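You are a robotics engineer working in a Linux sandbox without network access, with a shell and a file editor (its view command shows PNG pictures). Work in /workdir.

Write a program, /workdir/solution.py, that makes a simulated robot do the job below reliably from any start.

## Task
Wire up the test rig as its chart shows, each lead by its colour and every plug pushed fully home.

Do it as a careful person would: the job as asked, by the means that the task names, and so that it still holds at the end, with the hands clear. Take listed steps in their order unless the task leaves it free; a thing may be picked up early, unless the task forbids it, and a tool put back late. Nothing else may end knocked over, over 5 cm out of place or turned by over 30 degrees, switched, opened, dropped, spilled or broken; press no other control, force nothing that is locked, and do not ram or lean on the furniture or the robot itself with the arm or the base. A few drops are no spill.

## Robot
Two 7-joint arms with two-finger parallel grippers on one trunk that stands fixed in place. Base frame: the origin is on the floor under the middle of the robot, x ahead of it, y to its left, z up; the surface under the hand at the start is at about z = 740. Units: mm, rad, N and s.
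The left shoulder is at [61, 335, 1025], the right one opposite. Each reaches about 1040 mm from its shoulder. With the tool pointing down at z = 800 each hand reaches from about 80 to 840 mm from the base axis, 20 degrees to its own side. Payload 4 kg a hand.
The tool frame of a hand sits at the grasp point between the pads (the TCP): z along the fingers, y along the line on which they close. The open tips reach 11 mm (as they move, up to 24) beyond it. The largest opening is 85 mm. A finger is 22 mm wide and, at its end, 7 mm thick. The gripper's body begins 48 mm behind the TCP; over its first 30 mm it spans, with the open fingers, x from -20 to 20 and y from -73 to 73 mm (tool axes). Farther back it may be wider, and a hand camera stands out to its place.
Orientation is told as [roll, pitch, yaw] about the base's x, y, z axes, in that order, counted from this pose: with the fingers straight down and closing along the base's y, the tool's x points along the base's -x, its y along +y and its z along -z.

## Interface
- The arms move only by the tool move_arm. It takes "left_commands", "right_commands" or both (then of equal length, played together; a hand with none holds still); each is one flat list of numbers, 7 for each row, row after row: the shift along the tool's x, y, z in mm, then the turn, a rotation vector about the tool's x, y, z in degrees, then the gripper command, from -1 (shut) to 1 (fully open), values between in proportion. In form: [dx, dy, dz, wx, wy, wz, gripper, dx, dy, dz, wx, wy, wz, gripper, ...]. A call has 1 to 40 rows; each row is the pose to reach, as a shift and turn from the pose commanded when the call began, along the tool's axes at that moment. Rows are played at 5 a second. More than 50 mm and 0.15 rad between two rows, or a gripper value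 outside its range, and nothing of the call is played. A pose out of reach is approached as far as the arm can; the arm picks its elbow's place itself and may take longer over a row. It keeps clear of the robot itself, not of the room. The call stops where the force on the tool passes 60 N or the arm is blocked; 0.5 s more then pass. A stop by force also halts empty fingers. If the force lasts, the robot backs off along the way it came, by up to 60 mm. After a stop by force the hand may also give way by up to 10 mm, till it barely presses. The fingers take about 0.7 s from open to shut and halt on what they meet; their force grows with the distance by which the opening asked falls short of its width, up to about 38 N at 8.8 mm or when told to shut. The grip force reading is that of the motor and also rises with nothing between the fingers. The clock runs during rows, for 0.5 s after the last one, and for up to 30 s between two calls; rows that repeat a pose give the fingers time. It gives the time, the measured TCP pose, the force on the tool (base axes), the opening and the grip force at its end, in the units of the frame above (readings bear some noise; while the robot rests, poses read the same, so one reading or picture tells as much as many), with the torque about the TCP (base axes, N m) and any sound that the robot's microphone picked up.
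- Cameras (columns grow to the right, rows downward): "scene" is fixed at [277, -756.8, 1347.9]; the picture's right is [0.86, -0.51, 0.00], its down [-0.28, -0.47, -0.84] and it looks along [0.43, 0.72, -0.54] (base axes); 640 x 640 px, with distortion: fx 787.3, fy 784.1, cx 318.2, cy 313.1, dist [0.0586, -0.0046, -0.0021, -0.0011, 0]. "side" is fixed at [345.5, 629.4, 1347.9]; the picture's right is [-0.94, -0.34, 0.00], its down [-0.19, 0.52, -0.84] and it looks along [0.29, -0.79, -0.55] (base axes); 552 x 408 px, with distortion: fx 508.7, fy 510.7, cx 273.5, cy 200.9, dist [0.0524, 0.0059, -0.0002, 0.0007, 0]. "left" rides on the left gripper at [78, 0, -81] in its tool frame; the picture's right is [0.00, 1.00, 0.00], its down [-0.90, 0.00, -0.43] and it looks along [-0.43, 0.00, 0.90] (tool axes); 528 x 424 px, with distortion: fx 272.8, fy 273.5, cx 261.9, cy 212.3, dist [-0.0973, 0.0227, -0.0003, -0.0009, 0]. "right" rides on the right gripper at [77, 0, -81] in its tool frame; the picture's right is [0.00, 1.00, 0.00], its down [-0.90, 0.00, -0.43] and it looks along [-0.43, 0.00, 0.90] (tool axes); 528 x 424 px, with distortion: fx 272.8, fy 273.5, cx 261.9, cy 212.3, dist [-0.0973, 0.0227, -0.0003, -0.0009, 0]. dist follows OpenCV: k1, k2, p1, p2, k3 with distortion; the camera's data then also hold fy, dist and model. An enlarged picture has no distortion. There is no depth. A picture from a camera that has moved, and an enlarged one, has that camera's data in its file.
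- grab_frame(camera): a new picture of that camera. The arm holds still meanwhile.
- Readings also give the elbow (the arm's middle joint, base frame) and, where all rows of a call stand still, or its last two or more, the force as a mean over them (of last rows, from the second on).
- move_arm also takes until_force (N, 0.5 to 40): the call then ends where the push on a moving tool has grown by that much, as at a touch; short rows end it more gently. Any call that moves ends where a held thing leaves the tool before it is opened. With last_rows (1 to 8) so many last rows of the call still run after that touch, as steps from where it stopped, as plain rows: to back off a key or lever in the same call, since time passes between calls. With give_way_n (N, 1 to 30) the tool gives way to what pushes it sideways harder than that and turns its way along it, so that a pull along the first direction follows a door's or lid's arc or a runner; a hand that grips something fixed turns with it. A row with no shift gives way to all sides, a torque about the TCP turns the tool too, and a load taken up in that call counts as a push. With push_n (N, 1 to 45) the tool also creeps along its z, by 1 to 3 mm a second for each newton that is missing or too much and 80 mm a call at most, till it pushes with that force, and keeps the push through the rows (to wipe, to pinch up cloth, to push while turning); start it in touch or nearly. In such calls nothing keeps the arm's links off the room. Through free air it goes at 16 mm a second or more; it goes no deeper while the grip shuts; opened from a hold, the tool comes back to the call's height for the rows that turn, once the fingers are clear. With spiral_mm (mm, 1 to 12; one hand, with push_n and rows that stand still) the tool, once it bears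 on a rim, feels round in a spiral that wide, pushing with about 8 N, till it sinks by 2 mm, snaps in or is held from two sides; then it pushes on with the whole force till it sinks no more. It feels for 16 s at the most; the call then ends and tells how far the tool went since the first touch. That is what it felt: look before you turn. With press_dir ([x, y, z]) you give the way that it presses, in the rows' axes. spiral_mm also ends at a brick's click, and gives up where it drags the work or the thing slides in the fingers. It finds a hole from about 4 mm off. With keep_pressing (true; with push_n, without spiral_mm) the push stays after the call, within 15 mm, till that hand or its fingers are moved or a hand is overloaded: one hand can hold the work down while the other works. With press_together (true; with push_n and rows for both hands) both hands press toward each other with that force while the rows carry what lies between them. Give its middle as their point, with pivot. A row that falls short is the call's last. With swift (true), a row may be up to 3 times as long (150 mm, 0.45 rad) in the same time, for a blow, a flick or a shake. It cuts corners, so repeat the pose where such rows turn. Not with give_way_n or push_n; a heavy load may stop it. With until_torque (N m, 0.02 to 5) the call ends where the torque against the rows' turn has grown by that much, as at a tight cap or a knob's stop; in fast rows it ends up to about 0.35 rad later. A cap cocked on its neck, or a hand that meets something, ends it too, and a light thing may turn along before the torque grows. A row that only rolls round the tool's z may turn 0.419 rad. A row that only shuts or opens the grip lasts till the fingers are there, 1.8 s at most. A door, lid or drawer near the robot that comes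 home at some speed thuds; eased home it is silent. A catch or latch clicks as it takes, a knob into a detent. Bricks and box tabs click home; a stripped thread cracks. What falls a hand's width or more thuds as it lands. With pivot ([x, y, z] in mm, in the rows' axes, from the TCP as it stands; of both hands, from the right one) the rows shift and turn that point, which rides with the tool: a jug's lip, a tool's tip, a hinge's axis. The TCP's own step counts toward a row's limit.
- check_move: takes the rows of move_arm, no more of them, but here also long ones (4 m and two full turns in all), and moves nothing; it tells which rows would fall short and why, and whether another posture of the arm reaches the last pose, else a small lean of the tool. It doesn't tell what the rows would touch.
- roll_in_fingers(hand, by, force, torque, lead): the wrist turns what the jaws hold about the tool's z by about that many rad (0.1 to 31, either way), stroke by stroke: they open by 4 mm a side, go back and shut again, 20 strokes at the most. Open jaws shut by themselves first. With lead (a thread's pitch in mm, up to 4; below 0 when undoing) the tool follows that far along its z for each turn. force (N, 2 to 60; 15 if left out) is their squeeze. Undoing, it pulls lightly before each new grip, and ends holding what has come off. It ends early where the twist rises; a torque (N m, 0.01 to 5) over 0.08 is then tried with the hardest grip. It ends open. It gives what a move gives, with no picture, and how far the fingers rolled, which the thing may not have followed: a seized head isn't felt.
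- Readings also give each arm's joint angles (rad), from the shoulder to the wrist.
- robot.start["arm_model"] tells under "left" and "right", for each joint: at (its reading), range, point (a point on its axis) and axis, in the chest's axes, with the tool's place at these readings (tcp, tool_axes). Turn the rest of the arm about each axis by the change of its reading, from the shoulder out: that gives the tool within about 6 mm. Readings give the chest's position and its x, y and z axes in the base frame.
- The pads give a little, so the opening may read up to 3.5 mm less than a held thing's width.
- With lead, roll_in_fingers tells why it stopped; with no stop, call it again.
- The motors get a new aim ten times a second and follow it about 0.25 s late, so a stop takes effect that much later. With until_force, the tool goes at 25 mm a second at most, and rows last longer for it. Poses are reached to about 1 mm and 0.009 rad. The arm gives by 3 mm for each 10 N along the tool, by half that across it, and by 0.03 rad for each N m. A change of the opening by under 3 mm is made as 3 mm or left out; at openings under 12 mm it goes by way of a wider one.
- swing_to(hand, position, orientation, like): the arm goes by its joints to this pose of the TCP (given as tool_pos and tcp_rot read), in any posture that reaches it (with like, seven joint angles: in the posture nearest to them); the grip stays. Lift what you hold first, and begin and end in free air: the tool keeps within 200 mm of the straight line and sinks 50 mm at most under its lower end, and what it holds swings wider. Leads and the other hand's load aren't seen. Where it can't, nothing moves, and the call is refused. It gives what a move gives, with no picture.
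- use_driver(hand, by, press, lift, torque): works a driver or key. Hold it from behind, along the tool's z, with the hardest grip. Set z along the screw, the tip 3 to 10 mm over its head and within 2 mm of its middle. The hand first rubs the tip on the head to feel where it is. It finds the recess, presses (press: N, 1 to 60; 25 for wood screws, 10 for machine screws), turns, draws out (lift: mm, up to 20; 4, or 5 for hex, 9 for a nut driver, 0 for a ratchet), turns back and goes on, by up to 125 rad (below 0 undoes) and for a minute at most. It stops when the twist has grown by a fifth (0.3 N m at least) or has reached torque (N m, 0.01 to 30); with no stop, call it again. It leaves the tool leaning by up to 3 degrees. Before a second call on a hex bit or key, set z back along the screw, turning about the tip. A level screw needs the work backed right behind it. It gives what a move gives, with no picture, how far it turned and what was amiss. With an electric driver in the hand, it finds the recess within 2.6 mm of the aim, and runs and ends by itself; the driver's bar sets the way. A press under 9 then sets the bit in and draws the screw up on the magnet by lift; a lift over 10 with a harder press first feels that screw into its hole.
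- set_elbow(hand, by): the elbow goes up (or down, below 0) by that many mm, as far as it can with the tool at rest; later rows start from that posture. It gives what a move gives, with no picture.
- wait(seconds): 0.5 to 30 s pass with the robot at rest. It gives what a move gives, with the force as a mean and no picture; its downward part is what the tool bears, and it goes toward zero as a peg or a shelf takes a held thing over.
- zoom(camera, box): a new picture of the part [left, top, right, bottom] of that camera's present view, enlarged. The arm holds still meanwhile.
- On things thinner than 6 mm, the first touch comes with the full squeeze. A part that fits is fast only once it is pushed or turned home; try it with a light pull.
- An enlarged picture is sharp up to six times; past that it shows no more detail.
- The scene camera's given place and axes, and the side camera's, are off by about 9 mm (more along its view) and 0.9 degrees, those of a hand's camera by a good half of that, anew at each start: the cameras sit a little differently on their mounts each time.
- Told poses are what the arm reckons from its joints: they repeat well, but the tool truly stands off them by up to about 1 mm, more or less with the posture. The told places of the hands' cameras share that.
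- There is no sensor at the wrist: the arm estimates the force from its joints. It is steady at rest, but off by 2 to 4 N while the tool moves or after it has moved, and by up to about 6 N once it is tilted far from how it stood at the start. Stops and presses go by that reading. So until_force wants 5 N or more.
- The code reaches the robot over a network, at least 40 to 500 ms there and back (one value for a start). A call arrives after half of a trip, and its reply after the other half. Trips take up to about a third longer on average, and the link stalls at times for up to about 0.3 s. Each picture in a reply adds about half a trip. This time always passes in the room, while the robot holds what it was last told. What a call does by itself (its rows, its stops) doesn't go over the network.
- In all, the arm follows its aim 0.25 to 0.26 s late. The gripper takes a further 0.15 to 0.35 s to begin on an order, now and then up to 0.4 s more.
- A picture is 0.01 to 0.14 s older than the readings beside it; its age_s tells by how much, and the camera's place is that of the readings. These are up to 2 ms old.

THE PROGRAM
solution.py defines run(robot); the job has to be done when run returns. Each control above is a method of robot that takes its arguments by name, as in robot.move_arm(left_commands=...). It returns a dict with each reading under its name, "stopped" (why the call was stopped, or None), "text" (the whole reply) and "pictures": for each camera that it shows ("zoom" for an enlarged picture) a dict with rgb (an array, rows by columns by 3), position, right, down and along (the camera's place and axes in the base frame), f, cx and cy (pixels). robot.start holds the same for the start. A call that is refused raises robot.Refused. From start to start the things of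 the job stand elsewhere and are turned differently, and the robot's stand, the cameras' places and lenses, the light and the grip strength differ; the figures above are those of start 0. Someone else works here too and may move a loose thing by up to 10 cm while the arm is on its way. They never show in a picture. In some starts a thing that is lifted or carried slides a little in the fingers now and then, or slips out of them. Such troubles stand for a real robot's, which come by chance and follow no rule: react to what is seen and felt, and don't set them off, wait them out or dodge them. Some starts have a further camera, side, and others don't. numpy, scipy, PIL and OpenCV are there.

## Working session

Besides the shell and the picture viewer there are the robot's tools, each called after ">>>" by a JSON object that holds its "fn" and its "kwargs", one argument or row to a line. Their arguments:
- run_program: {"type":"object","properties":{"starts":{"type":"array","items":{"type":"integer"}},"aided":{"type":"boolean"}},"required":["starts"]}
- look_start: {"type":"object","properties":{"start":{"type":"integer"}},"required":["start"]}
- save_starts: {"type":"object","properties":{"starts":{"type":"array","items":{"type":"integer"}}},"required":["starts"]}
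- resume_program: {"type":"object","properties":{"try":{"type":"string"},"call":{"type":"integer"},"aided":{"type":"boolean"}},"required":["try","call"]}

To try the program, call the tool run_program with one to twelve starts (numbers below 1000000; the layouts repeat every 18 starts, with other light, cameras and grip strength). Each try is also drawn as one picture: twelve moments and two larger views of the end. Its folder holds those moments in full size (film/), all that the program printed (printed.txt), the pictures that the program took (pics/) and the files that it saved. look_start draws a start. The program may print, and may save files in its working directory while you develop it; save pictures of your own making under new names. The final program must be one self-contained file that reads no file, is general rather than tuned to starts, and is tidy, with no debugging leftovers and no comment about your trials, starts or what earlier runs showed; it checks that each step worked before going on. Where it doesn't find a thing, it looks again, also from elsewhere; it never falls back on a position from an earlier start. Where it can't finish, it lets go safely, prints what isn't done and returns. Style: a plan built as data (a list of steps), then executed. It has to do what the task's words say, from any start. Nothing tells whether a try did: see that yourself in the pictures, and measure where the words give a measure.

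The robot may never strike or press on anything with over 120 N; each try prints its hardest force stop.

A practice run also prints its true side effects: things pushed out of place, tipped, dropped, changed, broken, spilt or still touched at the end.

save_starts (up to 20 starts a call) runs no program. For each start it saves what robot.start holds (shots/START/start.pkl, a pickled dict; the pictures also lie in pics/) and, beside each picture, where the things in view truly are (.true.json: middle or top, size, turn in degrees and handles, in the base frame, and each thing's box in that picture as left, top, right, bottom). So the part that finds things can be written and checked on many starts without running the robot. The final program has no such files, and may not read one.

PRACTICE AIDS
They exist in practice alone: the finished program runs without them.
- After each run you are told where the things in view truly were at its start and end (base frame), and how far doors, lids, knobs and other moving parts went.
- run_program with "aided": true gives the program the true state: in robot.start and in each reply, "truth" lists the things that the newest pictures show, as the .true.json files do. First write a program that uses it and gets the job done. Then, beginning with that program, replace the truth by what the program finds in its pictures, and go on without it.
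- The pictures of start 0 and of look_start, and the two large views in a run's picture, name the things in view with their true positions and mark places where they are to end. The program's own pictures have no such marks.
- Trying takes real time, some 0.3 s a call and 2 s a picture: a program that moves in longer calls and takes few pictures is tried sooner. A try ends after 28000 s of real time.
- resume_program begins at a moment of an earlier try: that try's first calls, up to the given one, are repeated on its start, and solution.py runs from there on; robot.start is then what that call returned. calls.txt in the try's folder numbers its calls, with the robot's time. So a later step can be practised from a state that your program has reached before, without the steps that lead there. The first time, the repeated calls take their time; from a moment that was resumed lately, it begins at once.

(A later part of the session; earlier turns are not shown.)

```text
                                                                                                                                                      
                                                                                                                                                      
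                                                                                                                                                      
                                                                                                                                                      
                                                                                                                                                      
                                                                                                                                                      
                                                                                                                                                      
                                                                                                                                                      
                                                                                                                                                      
                                                                                                                                                      
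                                                                                                                                                      
                                                                                                                                                      

SETBACKS
  352s pluginL: the purple plug and receiver CH2 can't be seen together
  452s pluginL: the green plug and servo IN can't be seen together
HOME [2, 2, 2, 2, 2]

start 16: the program ran to its end; ended at 439 s after 349 calls; force stops 0; side effects: rig yellow a is still touched; picture: runs/014_start16/film.png
truly, at the start (base frame, mm): blue lead middle [726.0, -289.0, 743.0]; blue plug middle [676.0, -229.0, 745.0], turned 24.0 degrees; blue plug middle [715.0, -212.0, 745.0], turned 24.0 degrees; yellow lead middle [588.0, -308.0, 743.0]; yellow plug middle [596.0, -230.0, 745.0], turned -22.0 degrees; yellow plug middle [635.0, -245.0, 745.0], turned -21.0 degrees; orange lead middle [552.0, -245.0, 743.0]; orange plug middle [521.0, -177.0, 745.0], turned 17.0 degrees; orange plug middle [561.0, -165.0, 745.0], turned 17.0 degrees; green lead middle [779.0, 229.0, 742.0]; green plug middle [759.0, 158.0, 743.0], turned 1.0 degrees; green plug middle [801.0, 159.0, 743.0], turned 1.0 degrees; purple lead middle [574.0, 367.0, 742.0]; purple plug middle [587.0, 294.0, 743.0], turned 26.0 degrees; purple plug middle [625.0, 312.0, 743.0], turned 26.0 degrees; wiring chart middle [879.0, -100.0, 873.0], turned -86.0 degrees
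truly, at the end (base frame, mm): blue lead middle [647.0, -32.0, 880.0]; blue plug middle [643.0, -84.0, 823.0], turned 20.0 degrees; blue plug middle [643.0, 5.0, 794.0], turned 51.0 degrees; yellow lead middle [526.0, -74.0, 1111.0]; yellow plug middle [459.0, -67.0, 1102.0], turned 3.0 degrees; yellow plug middle [514.0, -71.0, 1009.0], turned 3.0 degrees; orange lead middle [552.0, -245.0, 743.0]; orange plug middle [521.0, -177.0, 745.0], turned 17.0 degrees; orange plug middle [561.0, -165.0, 745.0], turned 17.0 degrees; green lead middle [779.0, 229.0, 742.0]; green plug middle [759.0, 158.0, 743.0], turned 1.0 degrees; green plug middle [801.0, 159.0, 743.0], turned 1.0 degrees; purple lead middle [574.0, 367.0, 742.0]; purple plug middle [587.0, 294.0, 743.0], turned 26.0 degrees; purple plug middle [625.0, 312.0, 743.0], turned 26.0 degrees; motor heatsink middle [510.0, 550.0, 749.0], turned -90.0 degrees
wn: the right hand fell short of its aim
  230s laydown: the right hand fell short of its aim
  235s laydown: the right hand fell short of its aim
  240s laydown: the right hand fell short of its aim
  244s laydown: the right hand fell short of its aim
  249s laydown: the right hand fell short of its aim
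  254s laydown: the right hand fell short of its aim
  258s laydown: the right hand fell short of its aim
  263s laydown: the right hand fell short of its aim
  267s laydown: the right hand fell short of its aim
  272s laydown: the right hand fell short of its aim
  277s laydown: the right hand fell short of its aim
  282s laydown: the right hand fell short of its aim
  286s laydown: the right hand fell short of its aim
  291s laydown: the right hand fell short of its aim
  295s laydown: the right hand fell short of its aim
  300s laydown: the right hand fell short of its aim
  304s laydown: the right hand fell short of its aim
  309s laydown: the right hand fell short of its aim
  314s laydown: the right hand fell short of its aim
  318s laydown: the right hand fell short of its aim
  323s laydown: the right hand fell short of its aim
  328s laydown: the right hand fell short of its aim
  332s laydown: the right hand fell short of its aim
  337s laydown: the right hand fell short of its aim
  342s laydown: the right hand fell short of its aim
  347s laydown: the right hand fell short of its aim
  351s laydown: the right hand fell short of its aim
  356s laydown: the right hand fell short of its aim
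  361s laydown: the right hand fell short of its aim
  365s laydown: the right hand fell short of its aim
  370s laydown: the right hand fell short of its aim
  374s laydown: the right hand fell short of its aim
  379s laydown: the right hand fell short of its aim
  384s laydown: the right hand fell short of its aim
  388s laydown: the right hand fell short of its aim
  393s laydown: the right hand fell short of its aim
  398s laydown: the right hand fell short of its aim
  402s laydown: the right hand fell short of its aim
  407s laydown: the right hand fell short of its aim
  412s laydown: the right hand fell short of its aim
  416s laydown: the right hand fell short of its aim
  421s laydown: the right hand fell short of its aim
  425s laydown: the right hand fell short of its aim
  430s laydown: the right hand fell short of its aim
  434s laydown: the right hand fell short of its aim
  439s laydown: the right hand fell short of its aim
HOME [2, 0, 0, 0, 0]
```

```bash
cd /workdir; wc -l src/*.py; ls runs | tail -30; cat src/a_base.py
```

```text
  405 src/a_base.py
  116 src/b_rig.py
   61 src/c_chart.py
  138 src/d_lead.py
  184 src/e_plug.py
  106 src/f_poses.py
  483 src/g_job.py
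   74 src/h_plan.py
   90 src/y_dbg.py
   35 src/z_hull.py
  119 src/z_mech.py
   26 src/z_survey.py
 1837 total
008_start0
009_start1
009_start12
009_start13
009_start14
009_start16
009_start7
010_start0
010_start14
011_start0
012_start0
012_start14
013_start0
013_start1
013_start14
013_start2
013_start3
013_start4
014_start1
014_start12
014_start13
014_start14
014_start16
014_start2
014_start3
014_start4
014_start5
014_start6
014_start7
014_start8
"""Wire up the test rig as its chart shows, with two hands and their cameras.

Units are mm, N and degrees. A pose is a 4 x 4 matrix in the base frame.
"""
from collections import Counter

import cv2
import numpy as np
from scipy.ndimage import gaussian_filter1d
from scipy.optimize import least_squares
from scipy.sparse import coo_matrix
from scipy.sparse.csgraph import dijkstra
from scipy.spatial import cKDTree
from scipy.spatial.transform import Rotation

# --------------------------------------------------------------------------
# What the robot and the parts are like
# --------------------------------------------------------------------------

HANDS = ("left", "right")
OTHER = {"left": "right", "right": "left"}
SIDE = {"left": 1.0, "right": -1.0}
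TABLE_Z = 740.0
UP = np.array([0.0, 0.0, 1.0])

PAD_CORNER = np.array([11.0, 0.0, 24.0])  # tool frame, on the camera's side
POSTURE = (-0.3, 0.55, -1.0, 1.4, 0.45, 1.45, 2.48)  # joint angles: elbow out, fingers down
LENS = np.array([77.5, 0.0, -81.0])  # tool frame
LENS_AXES = np.array([[0, 1, 0], [-0.902, 0, -0.431], [-0.431, 0, 0.902]])
LENS_F, LENS_CENTRE, LENS_SIZE = 273.0, np.array([262.0, 212.0]), np.array([528, 424])

# Balls (x, y, z, radius) that cover a hand with its fingers nearly shut.
HAND_BALLS = np.array(
    [(0, side * y, z, radius) for side in (1, -1) for y, z, radius in
     ((8, 13, 15), (12, -8, 16), (24, -30, 22), (37, -52, 22), (47, -72, 22), (22, -90, 25))]
    + [(0, 0, -65, 25), (0, 0, -125, 42), (0, 0, -165, 42), (0, 0, -210, 42), (0, 0, -260, 48), (0, 0, -310, 55),
       (78, 0, -98, 22), (52, 0, -115, 15), (62, 28, -158, 26), (62, -28, -158, 26), (-42, 0, -107, 28)], float)
SHOULDER, WRIST = np.array([61.0, 335.0, 1025.0]), np.array([0.0, 0.0, -310.0])

# The rig's frame lies in the controller's socket B: x to the rear, y to the left.
SOCKETS = {
    "motor A": (28.1, -89.3, 29.8),
    "motor B": (0.1, -89.3, 29.8),
    "motor C": (-27.9, -89.3, 29.8),
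    "controller A": (28.0, 0.0, 0.0),
    "controller B": (0.0, 0.0, 0.0),
    "controller C": (-28.0, 0.0, 0.0),
    "controller RX": (-22.1, 54.3, 0.0),
    "receiver CH2": (-35.2, 121.6, -15.9),
    "receiver CH1": (-35.2, 151.7, -15.9),
    "servo IN": (40.0, 167.7, 14.2),
}
SLOTS = ("controller RX", "receiver CH2", "receiver CH1", "servo IN")
RIG_HEIGHT = 49.2  # of the rig's frame over the table
BOARD_Z = -39.0
BOARD_X, BOARD_Y = (-80.0, 70.0), (-135.0, 195.0)

# Hue, its spread, and the saturation from which a pixel counts.
COLOURS = {
    "blue": (224.0, 14.0, 0.38),
    "yellow": (47.0, 7.0, 0.52),
    "orange": (20.0, 6.5, 0.56),
    "green": (140.0, 26.0, 0.32),
    "purple": (266.0, 17.0, 0.32),
}
WOOD = (32.0, 7.0, 0.36)
BRASS = (31.0, 12.0, 0.42)


class Trouble(Exception):
    """A step did not do what it should."""


# --------------------------------------------------------------------------
# Geometry
# --------------------------------------------------------------------------

def pose(rotation=None, position=(0, 0, 0)):
    result = np.eye(4)
    if rotation is not None:
        result[:3, :3] = rotation
    result[:3, 3] = position
    return result


def turn(axis, degrees):
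    return Rotation.from_euler(axis, degrees, degrees=True).as_matrix()


def spin(vector):
    return Rotation.from_rotvec(vector).as_matrix()


def spin_of(rotation):
    return Rotation.from_matrix(rotation).as_rotvec()


def carry(frame, points):
    """Points given in a frame, told in the frame's parent."""
    return np.asarray(points, float) @ frame[:3, :3].T + frame[:3, 3]


def inverse(frame):
    return pose(frame[:3, :3].T, -frame[:3, :3].T @ frame[:3, 3])


def shifted(frame, shift):
    return pose(frame[:3, :3], frame[:3, 3] + shift)


def backed(tool, distance):
    return shifted(tool, -distance * tool[:3, 2])


def about(point, yaw):
    """A turn about the upright line through a point."""
    return pose(turn("z", yaw), point - turn("z", yaw) @ point)


def between(first, second, share):
    step = spin_of(first[:3, :3].T @ second[:3, :3])
    return pose(first[:3, :3] @ spin(share * step), first[:3, 3] + share * (second[:3, 3] - first[:3, 3]))


def unit(vector):
    return vector / np.linalg.norm(vector, axis=-1, keepdims=True)


def heading(vector):
    return np.degrees(np.arctan2(vector[1], vector[0]))


def wrap(angle, period=360.0):
    return (angle + period / 2) % period - period / 2


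def grid(*axes):
    return np.stack(np.meshgrid(*axes, indexing="ij"), -1).astype(float)


def aim(yaw, lean=0.0, roll=0.0):
    """Fingers down and turned by yaw; the wrist leans to the camera's side and rolls to the right."""
    return turn("z", yaw) @ turn("x", roll) @ turn("y", -lean) @ np.diag([-1.0, 1.0, -1.0])


def tool_at(rotation, point, offset=PAD_CORNER):
    """The tool pose that brings a point of the tool to a point of the room."""
    return pose(rotation, np.asarray(point, float) - rotation @ offset)


def tool_seeing(rotation, point, distance, angle=10.0):
    """The tool pose whose camera has a point that far off, clear of the fingers."""
    sight = np.array([-np.sin(np.radians(angle)), 0.0, np.cos(np.radians(angle))])
    return tool_at(rotation, point, LENS + distance * sight)


def hands_gap(first, second):
    """The room between two hands at these tool poses."""
    centres = carry(first, HAND_BALLS[:, :3])[:, None] - carry(second, HAND_BALLS[:, :3])
    return (np.linalg.norm(centres, axis=-1) - HAND_BALLS[:, 3, None] - HAND_BALLS[:, 3]).min()


def stretch(hand, tool):
    """How far the wrist is from the shoulder."""
    return np.linalg.norm(carry(tool, WRIST) - SHOULDER * [1, SIDE[hand], 1])


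# --------------------------------------------------------------------------
# Pictures
# --------------------------------------------------------------------------

class Camera:
    """What has been learnt of a hand's camera: its seat and its white."""

    def __init__(self):
        self.seat = np.eye(4)
        self.white = None

    def learn_white(self, rgb):
        pixels = rgb.reshape(-1, 3).astype(np.float32)
        top, low = pixels.max(1), pixels.min(1)
        pale = (top > np.percentile(top, 55)) & (low > 0.62 * top)
        self.white = np.median(pixels[pale if pale.any() else top > 0], axis=0)


class View:
    """A picture with its geometry, and the tools as they stood."""

    def __init__(self, picture, hand, camera, tools, widths):
        self.hand, self.camera, self.tools, self.widths = hand, camera, tools, widths
        self.rgb = picture["rgb"]
        self.size = np.array(self.rgb.shape[1::-1])
        self.told = pose(np.array([picture[k] for k in ("right", "down", "along")]).T, picture["position"])
        self.focal = np.array([picture["f"], picture.get("fy", picture["f"])], float)
        self.centre = np.array([picture["cx"], picture["cy"]], float)
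        self.dist = np.array(picture.get("dist", np.zeros(5)), float)
        self.cache = {}

    @property
    def frame(self):
        return self.told @ self.camera.seat

    @property
    def eye(self):
        return self.frame[:3, 3]

    def project(self, points, seat=None):
        frame = self.frame if seat is None else self.told @ seat
        local = (np.asarray(points, float) - frame[:3, 3]) @ frame[:3, :3]
        flat = local[..., :2] / np.maximum(local[..., 2:], 1e-3)
        if self.dist.any():
            square = np.minimum((flat ** 2).sum(-1, keepdims=True), 2.5)
            flat = flat * (1 + self.dist[0] * square + self.dist[1] * square ** 2)
        return self.centre + self.focal * flat

    def scale(self, point):
        """Pixels for a millimetre at a point."""
        return self.focal[0] / max((point - self.eye) @ self.frame[:3, 2], 1.0)

    def holds(self, pixels, margin=0):
        return ((pixels >= margin) & (pixels <= self.size - 1 - margin)).all(-1)

    def hsv(self):
        if "hsv" not in self.cache:
            smooth = cv2.GaussianBlur(self.rgb.astype(np.float32), (0, 0), 1.0 if self.focal[0] > 600 else 0.6)
            self.cache["hsv"] = cv2.cvtColor((smooth + 1) / self.camera.white, cv2.COLOR_RGB2HSV)
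        return self.cache["hsv"]

    def tone(self):
        """The colours on a scale where dark and light edges count about alike."""
        if "tone" not in self.cache:
            smooth = cv2.GaussianBlur(self.rgb.astype(np.float32), (0, 0), 0.9)
            self.cache["tone"] = np.sqrt((smooth + 6) / self.camera.white)
        return self.cache["tone"]

    def likeness(self, colour):
        """For each pixel, from 0 to 1, how well it fits a colour."""
        if colour not in self.cache:
            hue, spread, least = colour
            h, s, v = cv2.split(self.hsv())
            near = np.exp(-0.5 * (wrap(h - hue) / spread / 1.25) ** 4)
            self.cache[colour] = (near * ramp(s, least, 0.1) * ramp(v, 0.07, 0.04)).astype(np.float32)
        return self.cache[colour]

    def read(self, image, points):
        """The values that an image of this view has at points of the room."""
        return sample(image, self.project(points))


def ramp(values, middle, half):
    return np.clip((values - middle + half) / (2 * half), 0.0, 1.0)


def sample(image, pixels):
    """Bilinear values at pixels of any shape; zero outside the image."""
    flat = np.clip(pixels.reshape(-1, 2), -9, 9999).astype(np.float32)
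    count = len(flat)
    flat = np.vstack([flat, np.zeros((-count % 1024, 2), np.float32)]).reshape(-1, 1024, 2)
    values = cv2.remap(image, flat, None, cv2.INTER_LINEAR, borderMode=cv2.BORDER_CONSTANT)
    return values.reshape(-1, *image.shape[2:])[:count].reshape(pixels.shape[:-1] + image.shape[2:])


def disc(radius):
    size = 2 * int(round(radius)) + 1
    return cv2.getStructuringElement(cv2.MORPH_ELLIPSE, (size, size))


# --------------------------------------------------------------------------
# The arms
# --------------------------------------------------------------------------

class Arms:
    """Moves both hands by poses, and keeps their latest readings."""

    def __init__(self, robot):
        self.robot = robot
        self.readings = dict(robot.start)
        self.cameras = {hand: Camera() for hand in HANDS}
        self.commanded = {hand: self.tool(hand) for hand in HANDS}
        self.opening = {hand: min(85.0, self.width(hand)) for hand in HANDS}
        self.heard = ""

    def tool(self, hand):
        angles = Rotation.from_euler("xyz", self.readings[hand + "_tcp_rot"]).as_matrix()
        return pose(angles @ aim(0), self.readings[hand + "_tool_pos"])

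    def width(self, hand):
        return float(self.readings[hand + "_grip_width"])

    def force(self, hand):
        return np.array(self.readings[hand + "_ft_force"], float)

    def note(self, reply):
        self.readings.update(reply)
        self.heard += " ".join(line for line in reply.get("text", "").splitlines() if "heard" in line)
        return reply

    def rows(self, hand, poses):
        back, numbers = inverse(self.commanded[hand]), []
        for target in poses:
            step = back @ target
            numbers += [*step[:3, 3], *np.degrees(spin_of(step[:3, :3])), self.opening[hand] / 42.5 - 1]
        return [float(number) for number in numbers]

    def play(self, tracks, **options):
        """One call: a list of poses for each hand. Returns why it stopped."""
        commands = {hand + "_commands": self.rows(hand, track) for hand, track in tracks.items()}
        reply = self.note(self.robot.move_arm(**commands, **options))
        for hand, track in tracks.items():
            self.commanded[hand] = self.tool(hand) if reply["stopped"] else track[-1]
        return reply["stopped"]

    def tracks(self, waypoints, step, swing):
        hands = [hand for hand in HANDS if any(hand in waypoint for waypoint in waypoints)]
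        now = {hand: self.commanded[hand] for hand in hands}
        tracks = {hand: [] for hand in hands}
        for waypoint in waypoints:
            goal = {**now, **waypoint}
            gaps = [inverse(now[hand]) @ goal[hand] for hand in hands]
            need = max(max(np.linalg.norm(gap[:3, 3]) / step,
                           np.linalg.norm(spin_of(gap[:3, :3])) / swing) for gap in gaps)
            count = int(np.ceil(need - 1e-6)) or int(waypoint is waypoints[-1])
            for hand in hands:
                tracks[hand] += [between(now[hand], goal[hand], (k + 1) / count) for k in range(count)]
            now = goal
        return tracks

    def gap(self, *waypoints):
        """The least room between the hands on the way through waypoints."""
        tracks = self.tracks([{**self.commanded, **waypoints[0]}, *waypoints[1:]], 20.0, 0.08)
        return min(hands_gap(left, right) for left, right in zip(tracks["left"], tracks["right"]))

    def move(self, *waypoints, step=40.0, swing=0.13, rest=0, **options):
        """Go through waypoints, each a dict of poses by hand, in free air."""
        if self.gap(*waypoints) < min(self.gap({}) - 3.0, 0.0):
            raise Trouble("the hands would touch")
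        tracks = self.tracks(waypoints, step, swing)
        tracks = {hand: track + track[-1:] * rest for hand, track in tracks.items()}
        for first in range(0, len(next(iter(tracks.values()))), 40):
            stopped = self.play({hand: track[first:first + 40] for hand, track in tracks.items()}, **options)
            short = [hand for hand in tracks if self.lag(hand) > 5.0]
            if short and not stopped:
                self.play({hand: [self.commanded[hand]] * 2 for hand in short})
                short = [hand for hand in tracks if self.lag(hand) > 5.0]
            if stopped or short:
                self.commanded.update({hand: self.tool(hand) for hand in short})
                raise Trouble(stopped or "the %s hand fell short of its aim" % short[0])

    def reaches(self, hand, *poses):
        reply = self.robot.check_move(**{hand + "_commands": self.rows(hand, poses)})
        return "would fall short" not in reply["text"]

    def swing(self, hand, target):
        """Go to a pose by the joints, into the posture that the work is done in."""
        angles = Rotation.from_matrix(target[:3, :3] @ aim(0).T).as_euler("xyz")
        self.note(self.robot.swing_to(hand=hand, position=target[:3, 3].tolist(), orientation=angles.tolist(),
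                                      like=list(POSTURE)))
        self.commanded[hand] = self.tool(hand)

    def joints(self, hand):
        return np.array(self.readings[hand + "_joint angles"])

    def in_posture(self, hand):
        return (np.abs(self.joints(hand) - POSTURE) < 1.6).all()

    def cramped(self, hand):
        """Whether a joint of the wrist is at its end."""
        low, high = np.array(self.robot.start["arm_model"][hand]["range"]).T
        return np.minimum(self.joints(hand) - low, high - self.joints(hand))[4:].min() < 0.05

    def lower_elbow(self, hand):
        self.note(self.robot.set_elbow(hand=hand, by=-120))
        self.commanded[hand] = self.tool(hand)

    def lag(self, hand):
        gap = inverse(self.commanded[hand]) @ self.tool(hand)
        return max(np.linalg.norm(gap[:3, 3]), 100 * np.linalg.norm(spin_of(gap[:3, :3])))

    def grip(self, hand, opening):
        self.opening[hand] = opening
        self.play({hand: [self.commanded[hand]] * 3})
        return self.width(hand)

    def view(self, hand, picture):
        camera = self.cameras[hand]
        if camera.white is None:
            camera.learn_white(picture["rgb"])
        return View(picture, hand, camera, {h: self.tool(h) for h in HANDS}, {h: self.width(h) for h in HANDS})

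    def look(self, hand):
        return self.view(hand, self.note(self.robot.grab_frame(camera=hand))["pictures"][hand])

    def zoom(self, hand, points, margin):
        """An enlarged picture that holds these points with a margin in mm."""
        lens = self.tool(hand) @ pose(LENS_AXES.T, LENS) @ self.cameras[hand].seat
        local = carry(inverse(lens), np.atleast_2d(points))
        depth = np.maximum(local[:, 2:], 30.0)
        pixels, pad = LENS_CENTRE + LENS_F * local[:, :2] / depth, LENS_F * margin / depth
        low, high = (pixels - pad).min(0), (pixels + pad).max(0)
        half = LENS_SIZE / 2 * np.clip(((high - low) / LENS_SIZE).max(), 1 / 6, 1.0)
        middle = np.clip((low + high) / 2, half, LENS_SIZE - half)
        box = [int(round(value)) for value in (*(middle - half), *(middle + half))]
        return self.view(hand, self.note(self.robot.zoom(camera=hand, box=box))["pictures"]["zoom"])
```

```bash
cd /workdir; cat src/f_poses.py src/h_plan.py src/y_dbg.py
```

```text
# --------------------------------------------------------------------------
# Where the hands go
# --------------------------------------------------------------------------

HUB = np.array([540.0, 0.0, 1030.0])  # where plugs pass from hand to hand, in free air
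TRAVEL_Z = 960.0
OPEN = 26.0
STRETCH = (295.0, 700.0)


def inward(hand, degrees):
    """The yaw that points a hand's fingers toward the other side."""
    return -SIDE[hand] * degrees


def rest_pose(hand):
    return pose(aim(inward(hand, 12), 22), [500, SIDE[hand] * 260, 1020])


def raised(tool):
    return shifted(tool, UP * max(0.0, TRAVEL_Z - tool[2, 3]))


def within_reach(hand, *tools):
    return all(STRETCH[0] < stretch(hand, tool) < STRETCH[1] for tool in tools)


def grip_on(kind, lean=50.0):
    """The tool's pose in a plug's frame: the pads on its body, clear of its front."""
    return tool_at(aim(0, lean), [0.5, 0.0, 6.5 if kind.flat else 7.5])


def squared(held):
    """A plug's pose in the tool's frame, once the pads have centred it and set it straight."""
    axis, across = unit(held[:3, 2] * [1, 0, 1]), np.array([0.0, 1.0, 0.0])
    return pose(np.stack([np.cross(across, axis), across, axis], 1), held[:3, 3] * [1, 0, 1])


def holds_well(kind, held):
    """Whether the pads have enough of a plug, and leave its front free."""
    tool = inverse(held)
    ahead, _, height = carry(tool, PAD_CORNER)
    lean = np.arctan2(tool[0, 2], -tool[2, 2])
    covered = kind.length - height - (ahead / np.tan(lean) if ahead > 0 else -ahead * np.tan(lean))
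    return height > 2.5 and covered > 6.0 and 30 < np.degrees(lean) < 62


class Room:
    """The rig and the chart, as points that the hands keep away from."""

    def __init__(self, rig, chart, wired):
        blocks = [(BOARD_X, BOARD_Y, (BOARD_Z, BOARD_Z))] + [zip(c.min(0), c.max(0)) for c in HOUSINGS.values()]
        blocks += [((-45, 45), (-100, 170), (0, 110))] * wired
        points = [carry(rig, box(*[np.linspace(low, high, int((high - low) / 8) + 2) for low, high in block]))
                  for block in blocks]
        face = grid(np.arange(-210, 211, 10), np.arange(0, 301, 10)).reshape(-1, 2)
        self.tree = cKDTree(np.vstack(points + [carry(chart, on_chart(face))]))

    def gap(self, tool):
        return (self.tree.query(carry(tool, HAND_BALLS[:, :3]))[0] - HAND_BALLS[:, 3]).min()


def cord_grips(line, others, room):
    """Tool poses that pinch a lying cord, each with its cost: near the bend and clear of all else is best."""
    middle = len(line) // 2
    outward = unit(2 * line[middle] - line[middle - 40] - line[middle + 40] + 1e-6)
    out = line[middle - 20:middle + 21] @ outward
    bend = middle - 20 + int(round(np.nonzero(out > out.max() - 3)[0].mean()))
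    grips = []
    for offset in (0, -5, 5, -10, 10, -16, 16, -24, 24, -34, 34):
        spot, along = line[bend + offset] * [1, 1, 0] + UP * TABLE_Z, line[bend + offset + 8] - line[bend + offset - 8]
        strangers = np.vstack([others, line[:bend + offset - 35], line[bend + offset + 35:]])
        for yaw in (heading(along), heading(-along)):
            near = np.abs((strangers - spot) @ turn("z", yaw))
            crowded = ((near[:, 0] < 13) & (near[:, 1] < 21)).sum() > 1
            for lean in (30, 15):
                tool = tool_at(aim(yaw, lean), spot - turn("z", yaw)[:, 0])
                cost = abs(offset) + (30 - lean) / 3 + max(0, abs(yaw) - 55) / 2 + 100 * crowded
                if abs(yaw) < 125 and room.gap(tool) > 2:
                    grips.append((cost, tool))
    return sorted(grips, key=lambda grip: grip[0])


def twist_of(hand, plug, yaw):
    """How far a flat plug is turned inward from a heading."""
    return inward(hand, wrap(heading(plug[:3, 0]) - yaw, 180))


def plug_grips(hand, kind, plug, yaw, lean):
    """Tool poses that take a hanging plug from about a heading, the best fitting first."""
    twist = np.clip(twist_of(hand, plug, yaw), -30, 60 - inward(hand, yaw))
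    turns = [inward(hand, more) for more in ((twist, twist / 2) if kind.flat else (0, 10, 20, -12))]
    for share in (1.0, 0.5, 0.0):
        axis = share * plug[:3, 2] + (1 - share) * UP
        for change in turns:
            for more in (0, 6, -6):
                yield pose(upright(yaw + change, axis), plug[:3, 3]) @ grip_on(kind, lean + more)


def watch_poses(hand, point, room, other):
    """Poses from which an empty hand sees a point of the rig from low down and from its own side."""
    tools = [tool_seeing(aim(inward(hand, yaw), lean), point, distance, angle)
             for distance in (330, 290, 390) for lean, angle in ((40, 28), (30, 28)) for yaw in (38, 48, 28)]
    return [tool for tool in tools if within_reach(hand, tool) and room.gap(tool) > 20 and hands_gap(tool, other) > 25]


# --------------------------------------------------------------------------
# The plan: a list of steps, each an action with its arguments
# --------------------------------------------------------------------------

PATIENCE = 3  # failures of one step, after which its lead is taken anew
GIVE_UP = 12  # failures with one lead


def failures(job, lead):
    return sum(count for step, count in job.failures.items() if lead in step)


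def steps_for(job, lead):
    """The steps that are left for a lead."""
    if lead.in_hand() and (lead.afresh or not job.surveyed or failures(job, lead) >= GIVE_UP):
        return [(Job.lay_down, lead)]
    if len(lead.home) == 2 or not job.surveyed or failures(job, lead) >= GIVE_UP:
        return []
    if lead.home and lead.held:
        return [(Job.plug_in, lead, *lead.held)]
    if lead.home and lead.loose:
        return [(Job.unplug, lead, *lead.loose), (Job.plug_in, lead, *lead.loose)]
    if lead.held:
        steps = [(Job.take_second, lead)] * (len(lead.held) < 2)
    elif lead.home or lead.loose:
        steps = [(Job.unplug, lead, max(lead.home | lead.loose)), (Job.take_second, lead)]
    else:
        steps = [(Job.pick_up, lead)] * (not lead.by_cord) + [(Job.take_first, lead), (Job.take_second, lead)]
    return steps + [(Job.measure_plugs, lead), (Job.plug_in, lead, "right"), (Job.plug_in, lead, "left")]


def make_plan(job):
    """All steps that are left, as far as they can be told now."""
    if job.upset and job.failures[Job.take_stock,] < GIVE_UP:
        return [(Job.take_stock,)]
    plan = []
    for lead in sorted(job.leads, key=lambda lead: not lead.in_hand()):
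        steps = steps_for(job, lead)
        if (Job.lay_down, lead) in steps:
            return steps
        plan += steps
    if not job.surveyed:
        plan = [(Job.survey_rig,)] + [(Job.read_wiring,)] * (not job.leads)
    elif not job.leads:
        plan = [(Job.read_wiring,)]
    elif plan or not job.inspected:
        plan += [(Job.inspect,)]
    plan = plan or [(Job.stand_clear,)] * (not job.clear)
    return [step for step in plan if len(step) > 1 or job.failures[step] <= PATIENCE]


def execute(job, plan):
    for job.step in plan:
        action, *arguments = job.step
        action(job, *arguments)


def run(robot):
    job = Job(robot)
    while (plan := make_plan(job)) and sum(job.failures.values()) < 5 * GIVE_UP:
        try:
            execute(job, plan)
        except (Trouble, robot.Refused, ValueError, IndexError, cv2.error) as trouble:
            print("setback:", trouble)
            job.failures[job.step] += 1
            job.upset = True
            if len(job.step) > 1 and job.retry % PATIENCE == 0:
                job.step[1].afresh = job.step[1].in_hand()
    missing = ["%s lead at %s" % (lead.colour, lead.sockets[hand])
               for lead in job.leads for hand in HANDS if hand not in lead.home]
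    if missing or not job.leads:
        print("not done:", ", ".join(missing) or "the rig and its chart were not made out")
    else:
        print("done: all leads are plugged in as the chart shows")
import pickle, functools, traceback
np.set_printoptions(precision=1, suppress=True, linewidth=200)
DBG = dict(n=0, step='', job=None, calls=0)
def _L():
    st = DBG['job'].step
    return st[1] if st and len(st) > 1 else None
def _t(): return DBG['job'].arms.readings['time_s']
def keep(name, v, extra=None):
    pickle.dump(dict(extra=extra, pic=dict(rgb=v.rgb, right=v.told[:3,0], down=v.told[:3,1], along=v.told[:3,2], position=v.told[:3,3], f=v.focal[0], fy=v.focal[1], cx=v.centre[0], cy=v.centre[1], dist=v.dist), hand=v.hand, tools=v.tools, widths=v.widths, white=v.camera.white, seat=v.camera.seat), open(name + '.pkl', 'wb'))
    return v
def tplugs(a, colour):
    return [(np.array(t['centre']), t['yaw'], t['tilt']) for t in a.readings.get('truth', []) if t['name'] == colour + ' plug']
def notes(a):
    return [l[:260] for l in a.readings.get('text', '').split('\n') if not l.startswith(('left_', 'right_', 'chest', 'time')) and 'joints allow' not in l]
def _view(self, hand, picture, _old=Arms.view):
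    v = _old(self, hand, picture); DBG['n'] += 1; job = DBG['job']; c = _L().colour if _L() else ''
    return keep('%03d_%s_%s_%s' % (DBG['n'], c, DBG['step'], hand), v, dict(truth=tplugs(self, c), colour=c, rig=job.rig, chart=job.chart, held=dict(_L().held) if _L() else None, sockets=_L().sockets if _L() else None))
Arms.view = _view
def _note(self, reply, _old=Arms.note):
    r = _old(self, reply); DBG['calls'] += 1
    for h in HANDS:
        q = np.array(self.readings[h + '_joint angles']); R = np.array(self.robot.start['arm_model'][h]['range']); m = np.minimum(q - R[:, 0], R[:, 1] - q)
        DBG.setdefault('m' + h, []).append((float(round(m.min(), 2)), int(m.argmin()) + 1)); DBG.setdefault('e' + h, []).append(round(self.readings[h + '_elbow'][2]))
    n = [l for l in notes(self) if l and not l.startswith(('stops so far', 'Picture', 'picture'))]
    if n and (reply.get('stopped') or 'heard' in reply.get('text', '') or 'reach' in reply.get('text', '')): print('      ! c%d' % DBG['calls'], n)
    if DBG.get('press') and DBG['press'] in _L().held:
        job, hand = DBG['job'], DBG['press']; lead = _L(); p = self.tool(hand) @ lead.held[hand]; s = job.seat_of(lead, hand)
        DBG.setdefault('log', []).append(('        tip', (carry(p, lead.kind.tip) - s[:3, 3]).round(2), 'rot', np.degrees(spin_of(p[:3, :3] @ s[:3, :3].T)), 'F', self.force(hand), 'cmd', self.commanded[hand][:3, 3] - self.tool(hand)[:3, 3], self.width(hand)))
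    return r
Arms.note = _note
def _init(self, robot, _old=Job.__init__):
    _old(self, robot); DBG['job'] = self
Job.__init__ = _init
def _wrap(name, top):
    old = getattr(Job, name)
    @functools.wraps(old)
    def f(self, *a, **k):
        if top:
            DBG['step'] = name.replace('_', '') + ''.join(x[0].upper() for x in a if isinstance(x, str))
            print('[%.0f s c%d p%d] %s %s %s' % (_t(), DBG['calls'], DBG['n'], name, _L().colour if _L() else '', [x for x in a if isinstance(x, str)]), 'w', self.arms.width('left'), self.arms.width('right'))
        if name == 'press': DBG['press'] = a[1]
        if name == 'settle': DBG['press'] = a[0]
        try: r = old(self, *a, **k)
        finally: DBG['press'] = None
        if name == 'press':
            log = DBG.pop('log', [])
            for l in (log if not r else [log[max(0, len(log) - 3)], log[-1]]): print(*l)
            print('    pressed', r, len(log))
        if name == 'standing': print('    standing', a[0].colour, a[1], r if r is None else round(r, 1), DBG['agree'])
        if name == 'face_plug': print('    FACE twist', twist_of(*a))
        if top: print('    margins', [(min(DBG.pop('m' + h, [9])), min(DBG.pop('e' + h, [9]))) for h in HANDS])
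        if name == 'fit_held' and r is not None:
            t = inverse(r) @ self.arms.tool(a[1]); tr = min(tplugs(self.arms, a[0].colour), key=lambda p: np.linalg.norm(p[0] - r[:3, 3]), default=None)
            print('    held', a[1], 'corner', carry(t, PAD_CORNER), 'lean %.1f' % np.degrees(np.arctan2(t[0, 2], -t[2, 2])), 'agree', DBG['agree'], 'err', tr and carry(r, [0, 0, 5.5]) - tr[0])
        elif name == 'fit_held': print('    held NONE', DBG['agree'])
        if name == 'socket_views': print('    rings', r[1])
        if name == 'survey_rig': print('    rig', self.rig[:3, 3], heading(self.rig[:3, 0]))
        return r
    setattr(Job, name, f)
for _n in dir(Job):
    if _n in ('survey_rig', 'read_wiring', 'pick_up', 'take_first', 'take_second', 'measure_plugs', 'plug_in', 'inspect', 'take_stock', 'stand_clear', 'lay_down', 'unplug', 'push_home', 'relocate_rig', 'drag_clear'): _wrap(_n, True)
    if _n in ('press', 'settle', 'fit_held', 'socket_views', 'standing', 'face_plug'): _wrap(_n, False)
def fit_plug(*a, _old=fit_plug, **k):
    r = _old(*a, **k); DBG['agree'] = ['%d/%d' % (x.sum(), len(x)) for x in r[1]]; return r
def find_plugs(view, colour, kind, guess, reach, _old=find_plugs):
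    r = _old(view, colour, kind, guess, reach); tr = tplugs(DBG['job'].arms, colour); R = turn('z', heading(guess[:3, 0])).T
    print('    p%d plugs' % DBG['n'], [(R @ (p[:3, 3] - guess[:3, 3]), 'tilt', R @ p[:3, 2] * 57, 'yaw %d' % wrap(heading(p[:3, 0]) - heading(guess[:3, 0])), 'err', min((R @ (carry(p, [0, 0, 5.5]) - t[0]) for t in tr), key=np.linalg.norm, default=None)) for p in r], 'true', [R @ (t[0] - guess[:3, 3] - [0, 0, 5.5]) for t in tr] if len(r) < 1 else '')
    return r
def cord_shift(*a, _old=cord_shift):
    r = _old(*a); print('    cord shift', r, 'at', a[2].mean(0)); return r
def cord_grips(*a, _old=cord_grips):
    r = _old(*a); print('    line', len(a[0]), 'grips', [(round(c), round(heading(-t[:3, 0]))) for c, t in r[:3]]); return r
def _grip(self, hand, opening, _old=Arms.grip):
    w = _old(self, hand, opening); print('    grip', hand, opening, '->', w, 'corner', carry(self.tool(hand), PAD_CORNER)); return w
Arms.grip = _grip
def _move(self, *w, _old=Arms.move, **k):
    g = self.gap(*w)
    if g < 8: print('    gap %.1f' % g)
    try: return _old(self, *w, **k)
    except Trouble as e:
        print('    MOVE', e, traceback.extract_stack()[-2].name, traceback.extract_stack()[-2].lineno, [(h, w[-1][h][:3, 3] - self.tool(h)[:3, 3], round(stretch(h, w[-1][h])), np.array(self.readings[h + '_joint angles'])) for h in w[-1]]); raise
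Arms.move = _move

def execute(job, plan, _old=execute):
    try: _old(job, plan)
    except (ValueError, IndexError, cv2.error): traceback.print_exc(file=__import__('sys').stdout); raise
    except Exception as e: DBG.setdefault('setbacks', []).append('%.0fs %s: %s' % (_t(), DBG['step'], str(e)[:90])); raise
def run(robot, _old=run):
    _old(robot)
    print((' ' * 150 + '\n') * 14); print('SETBACKS', *DBG.get('setbacks', []), sep='\n  '); print('HOME', [len(l.home) for l in DBG['job'].leads])
```

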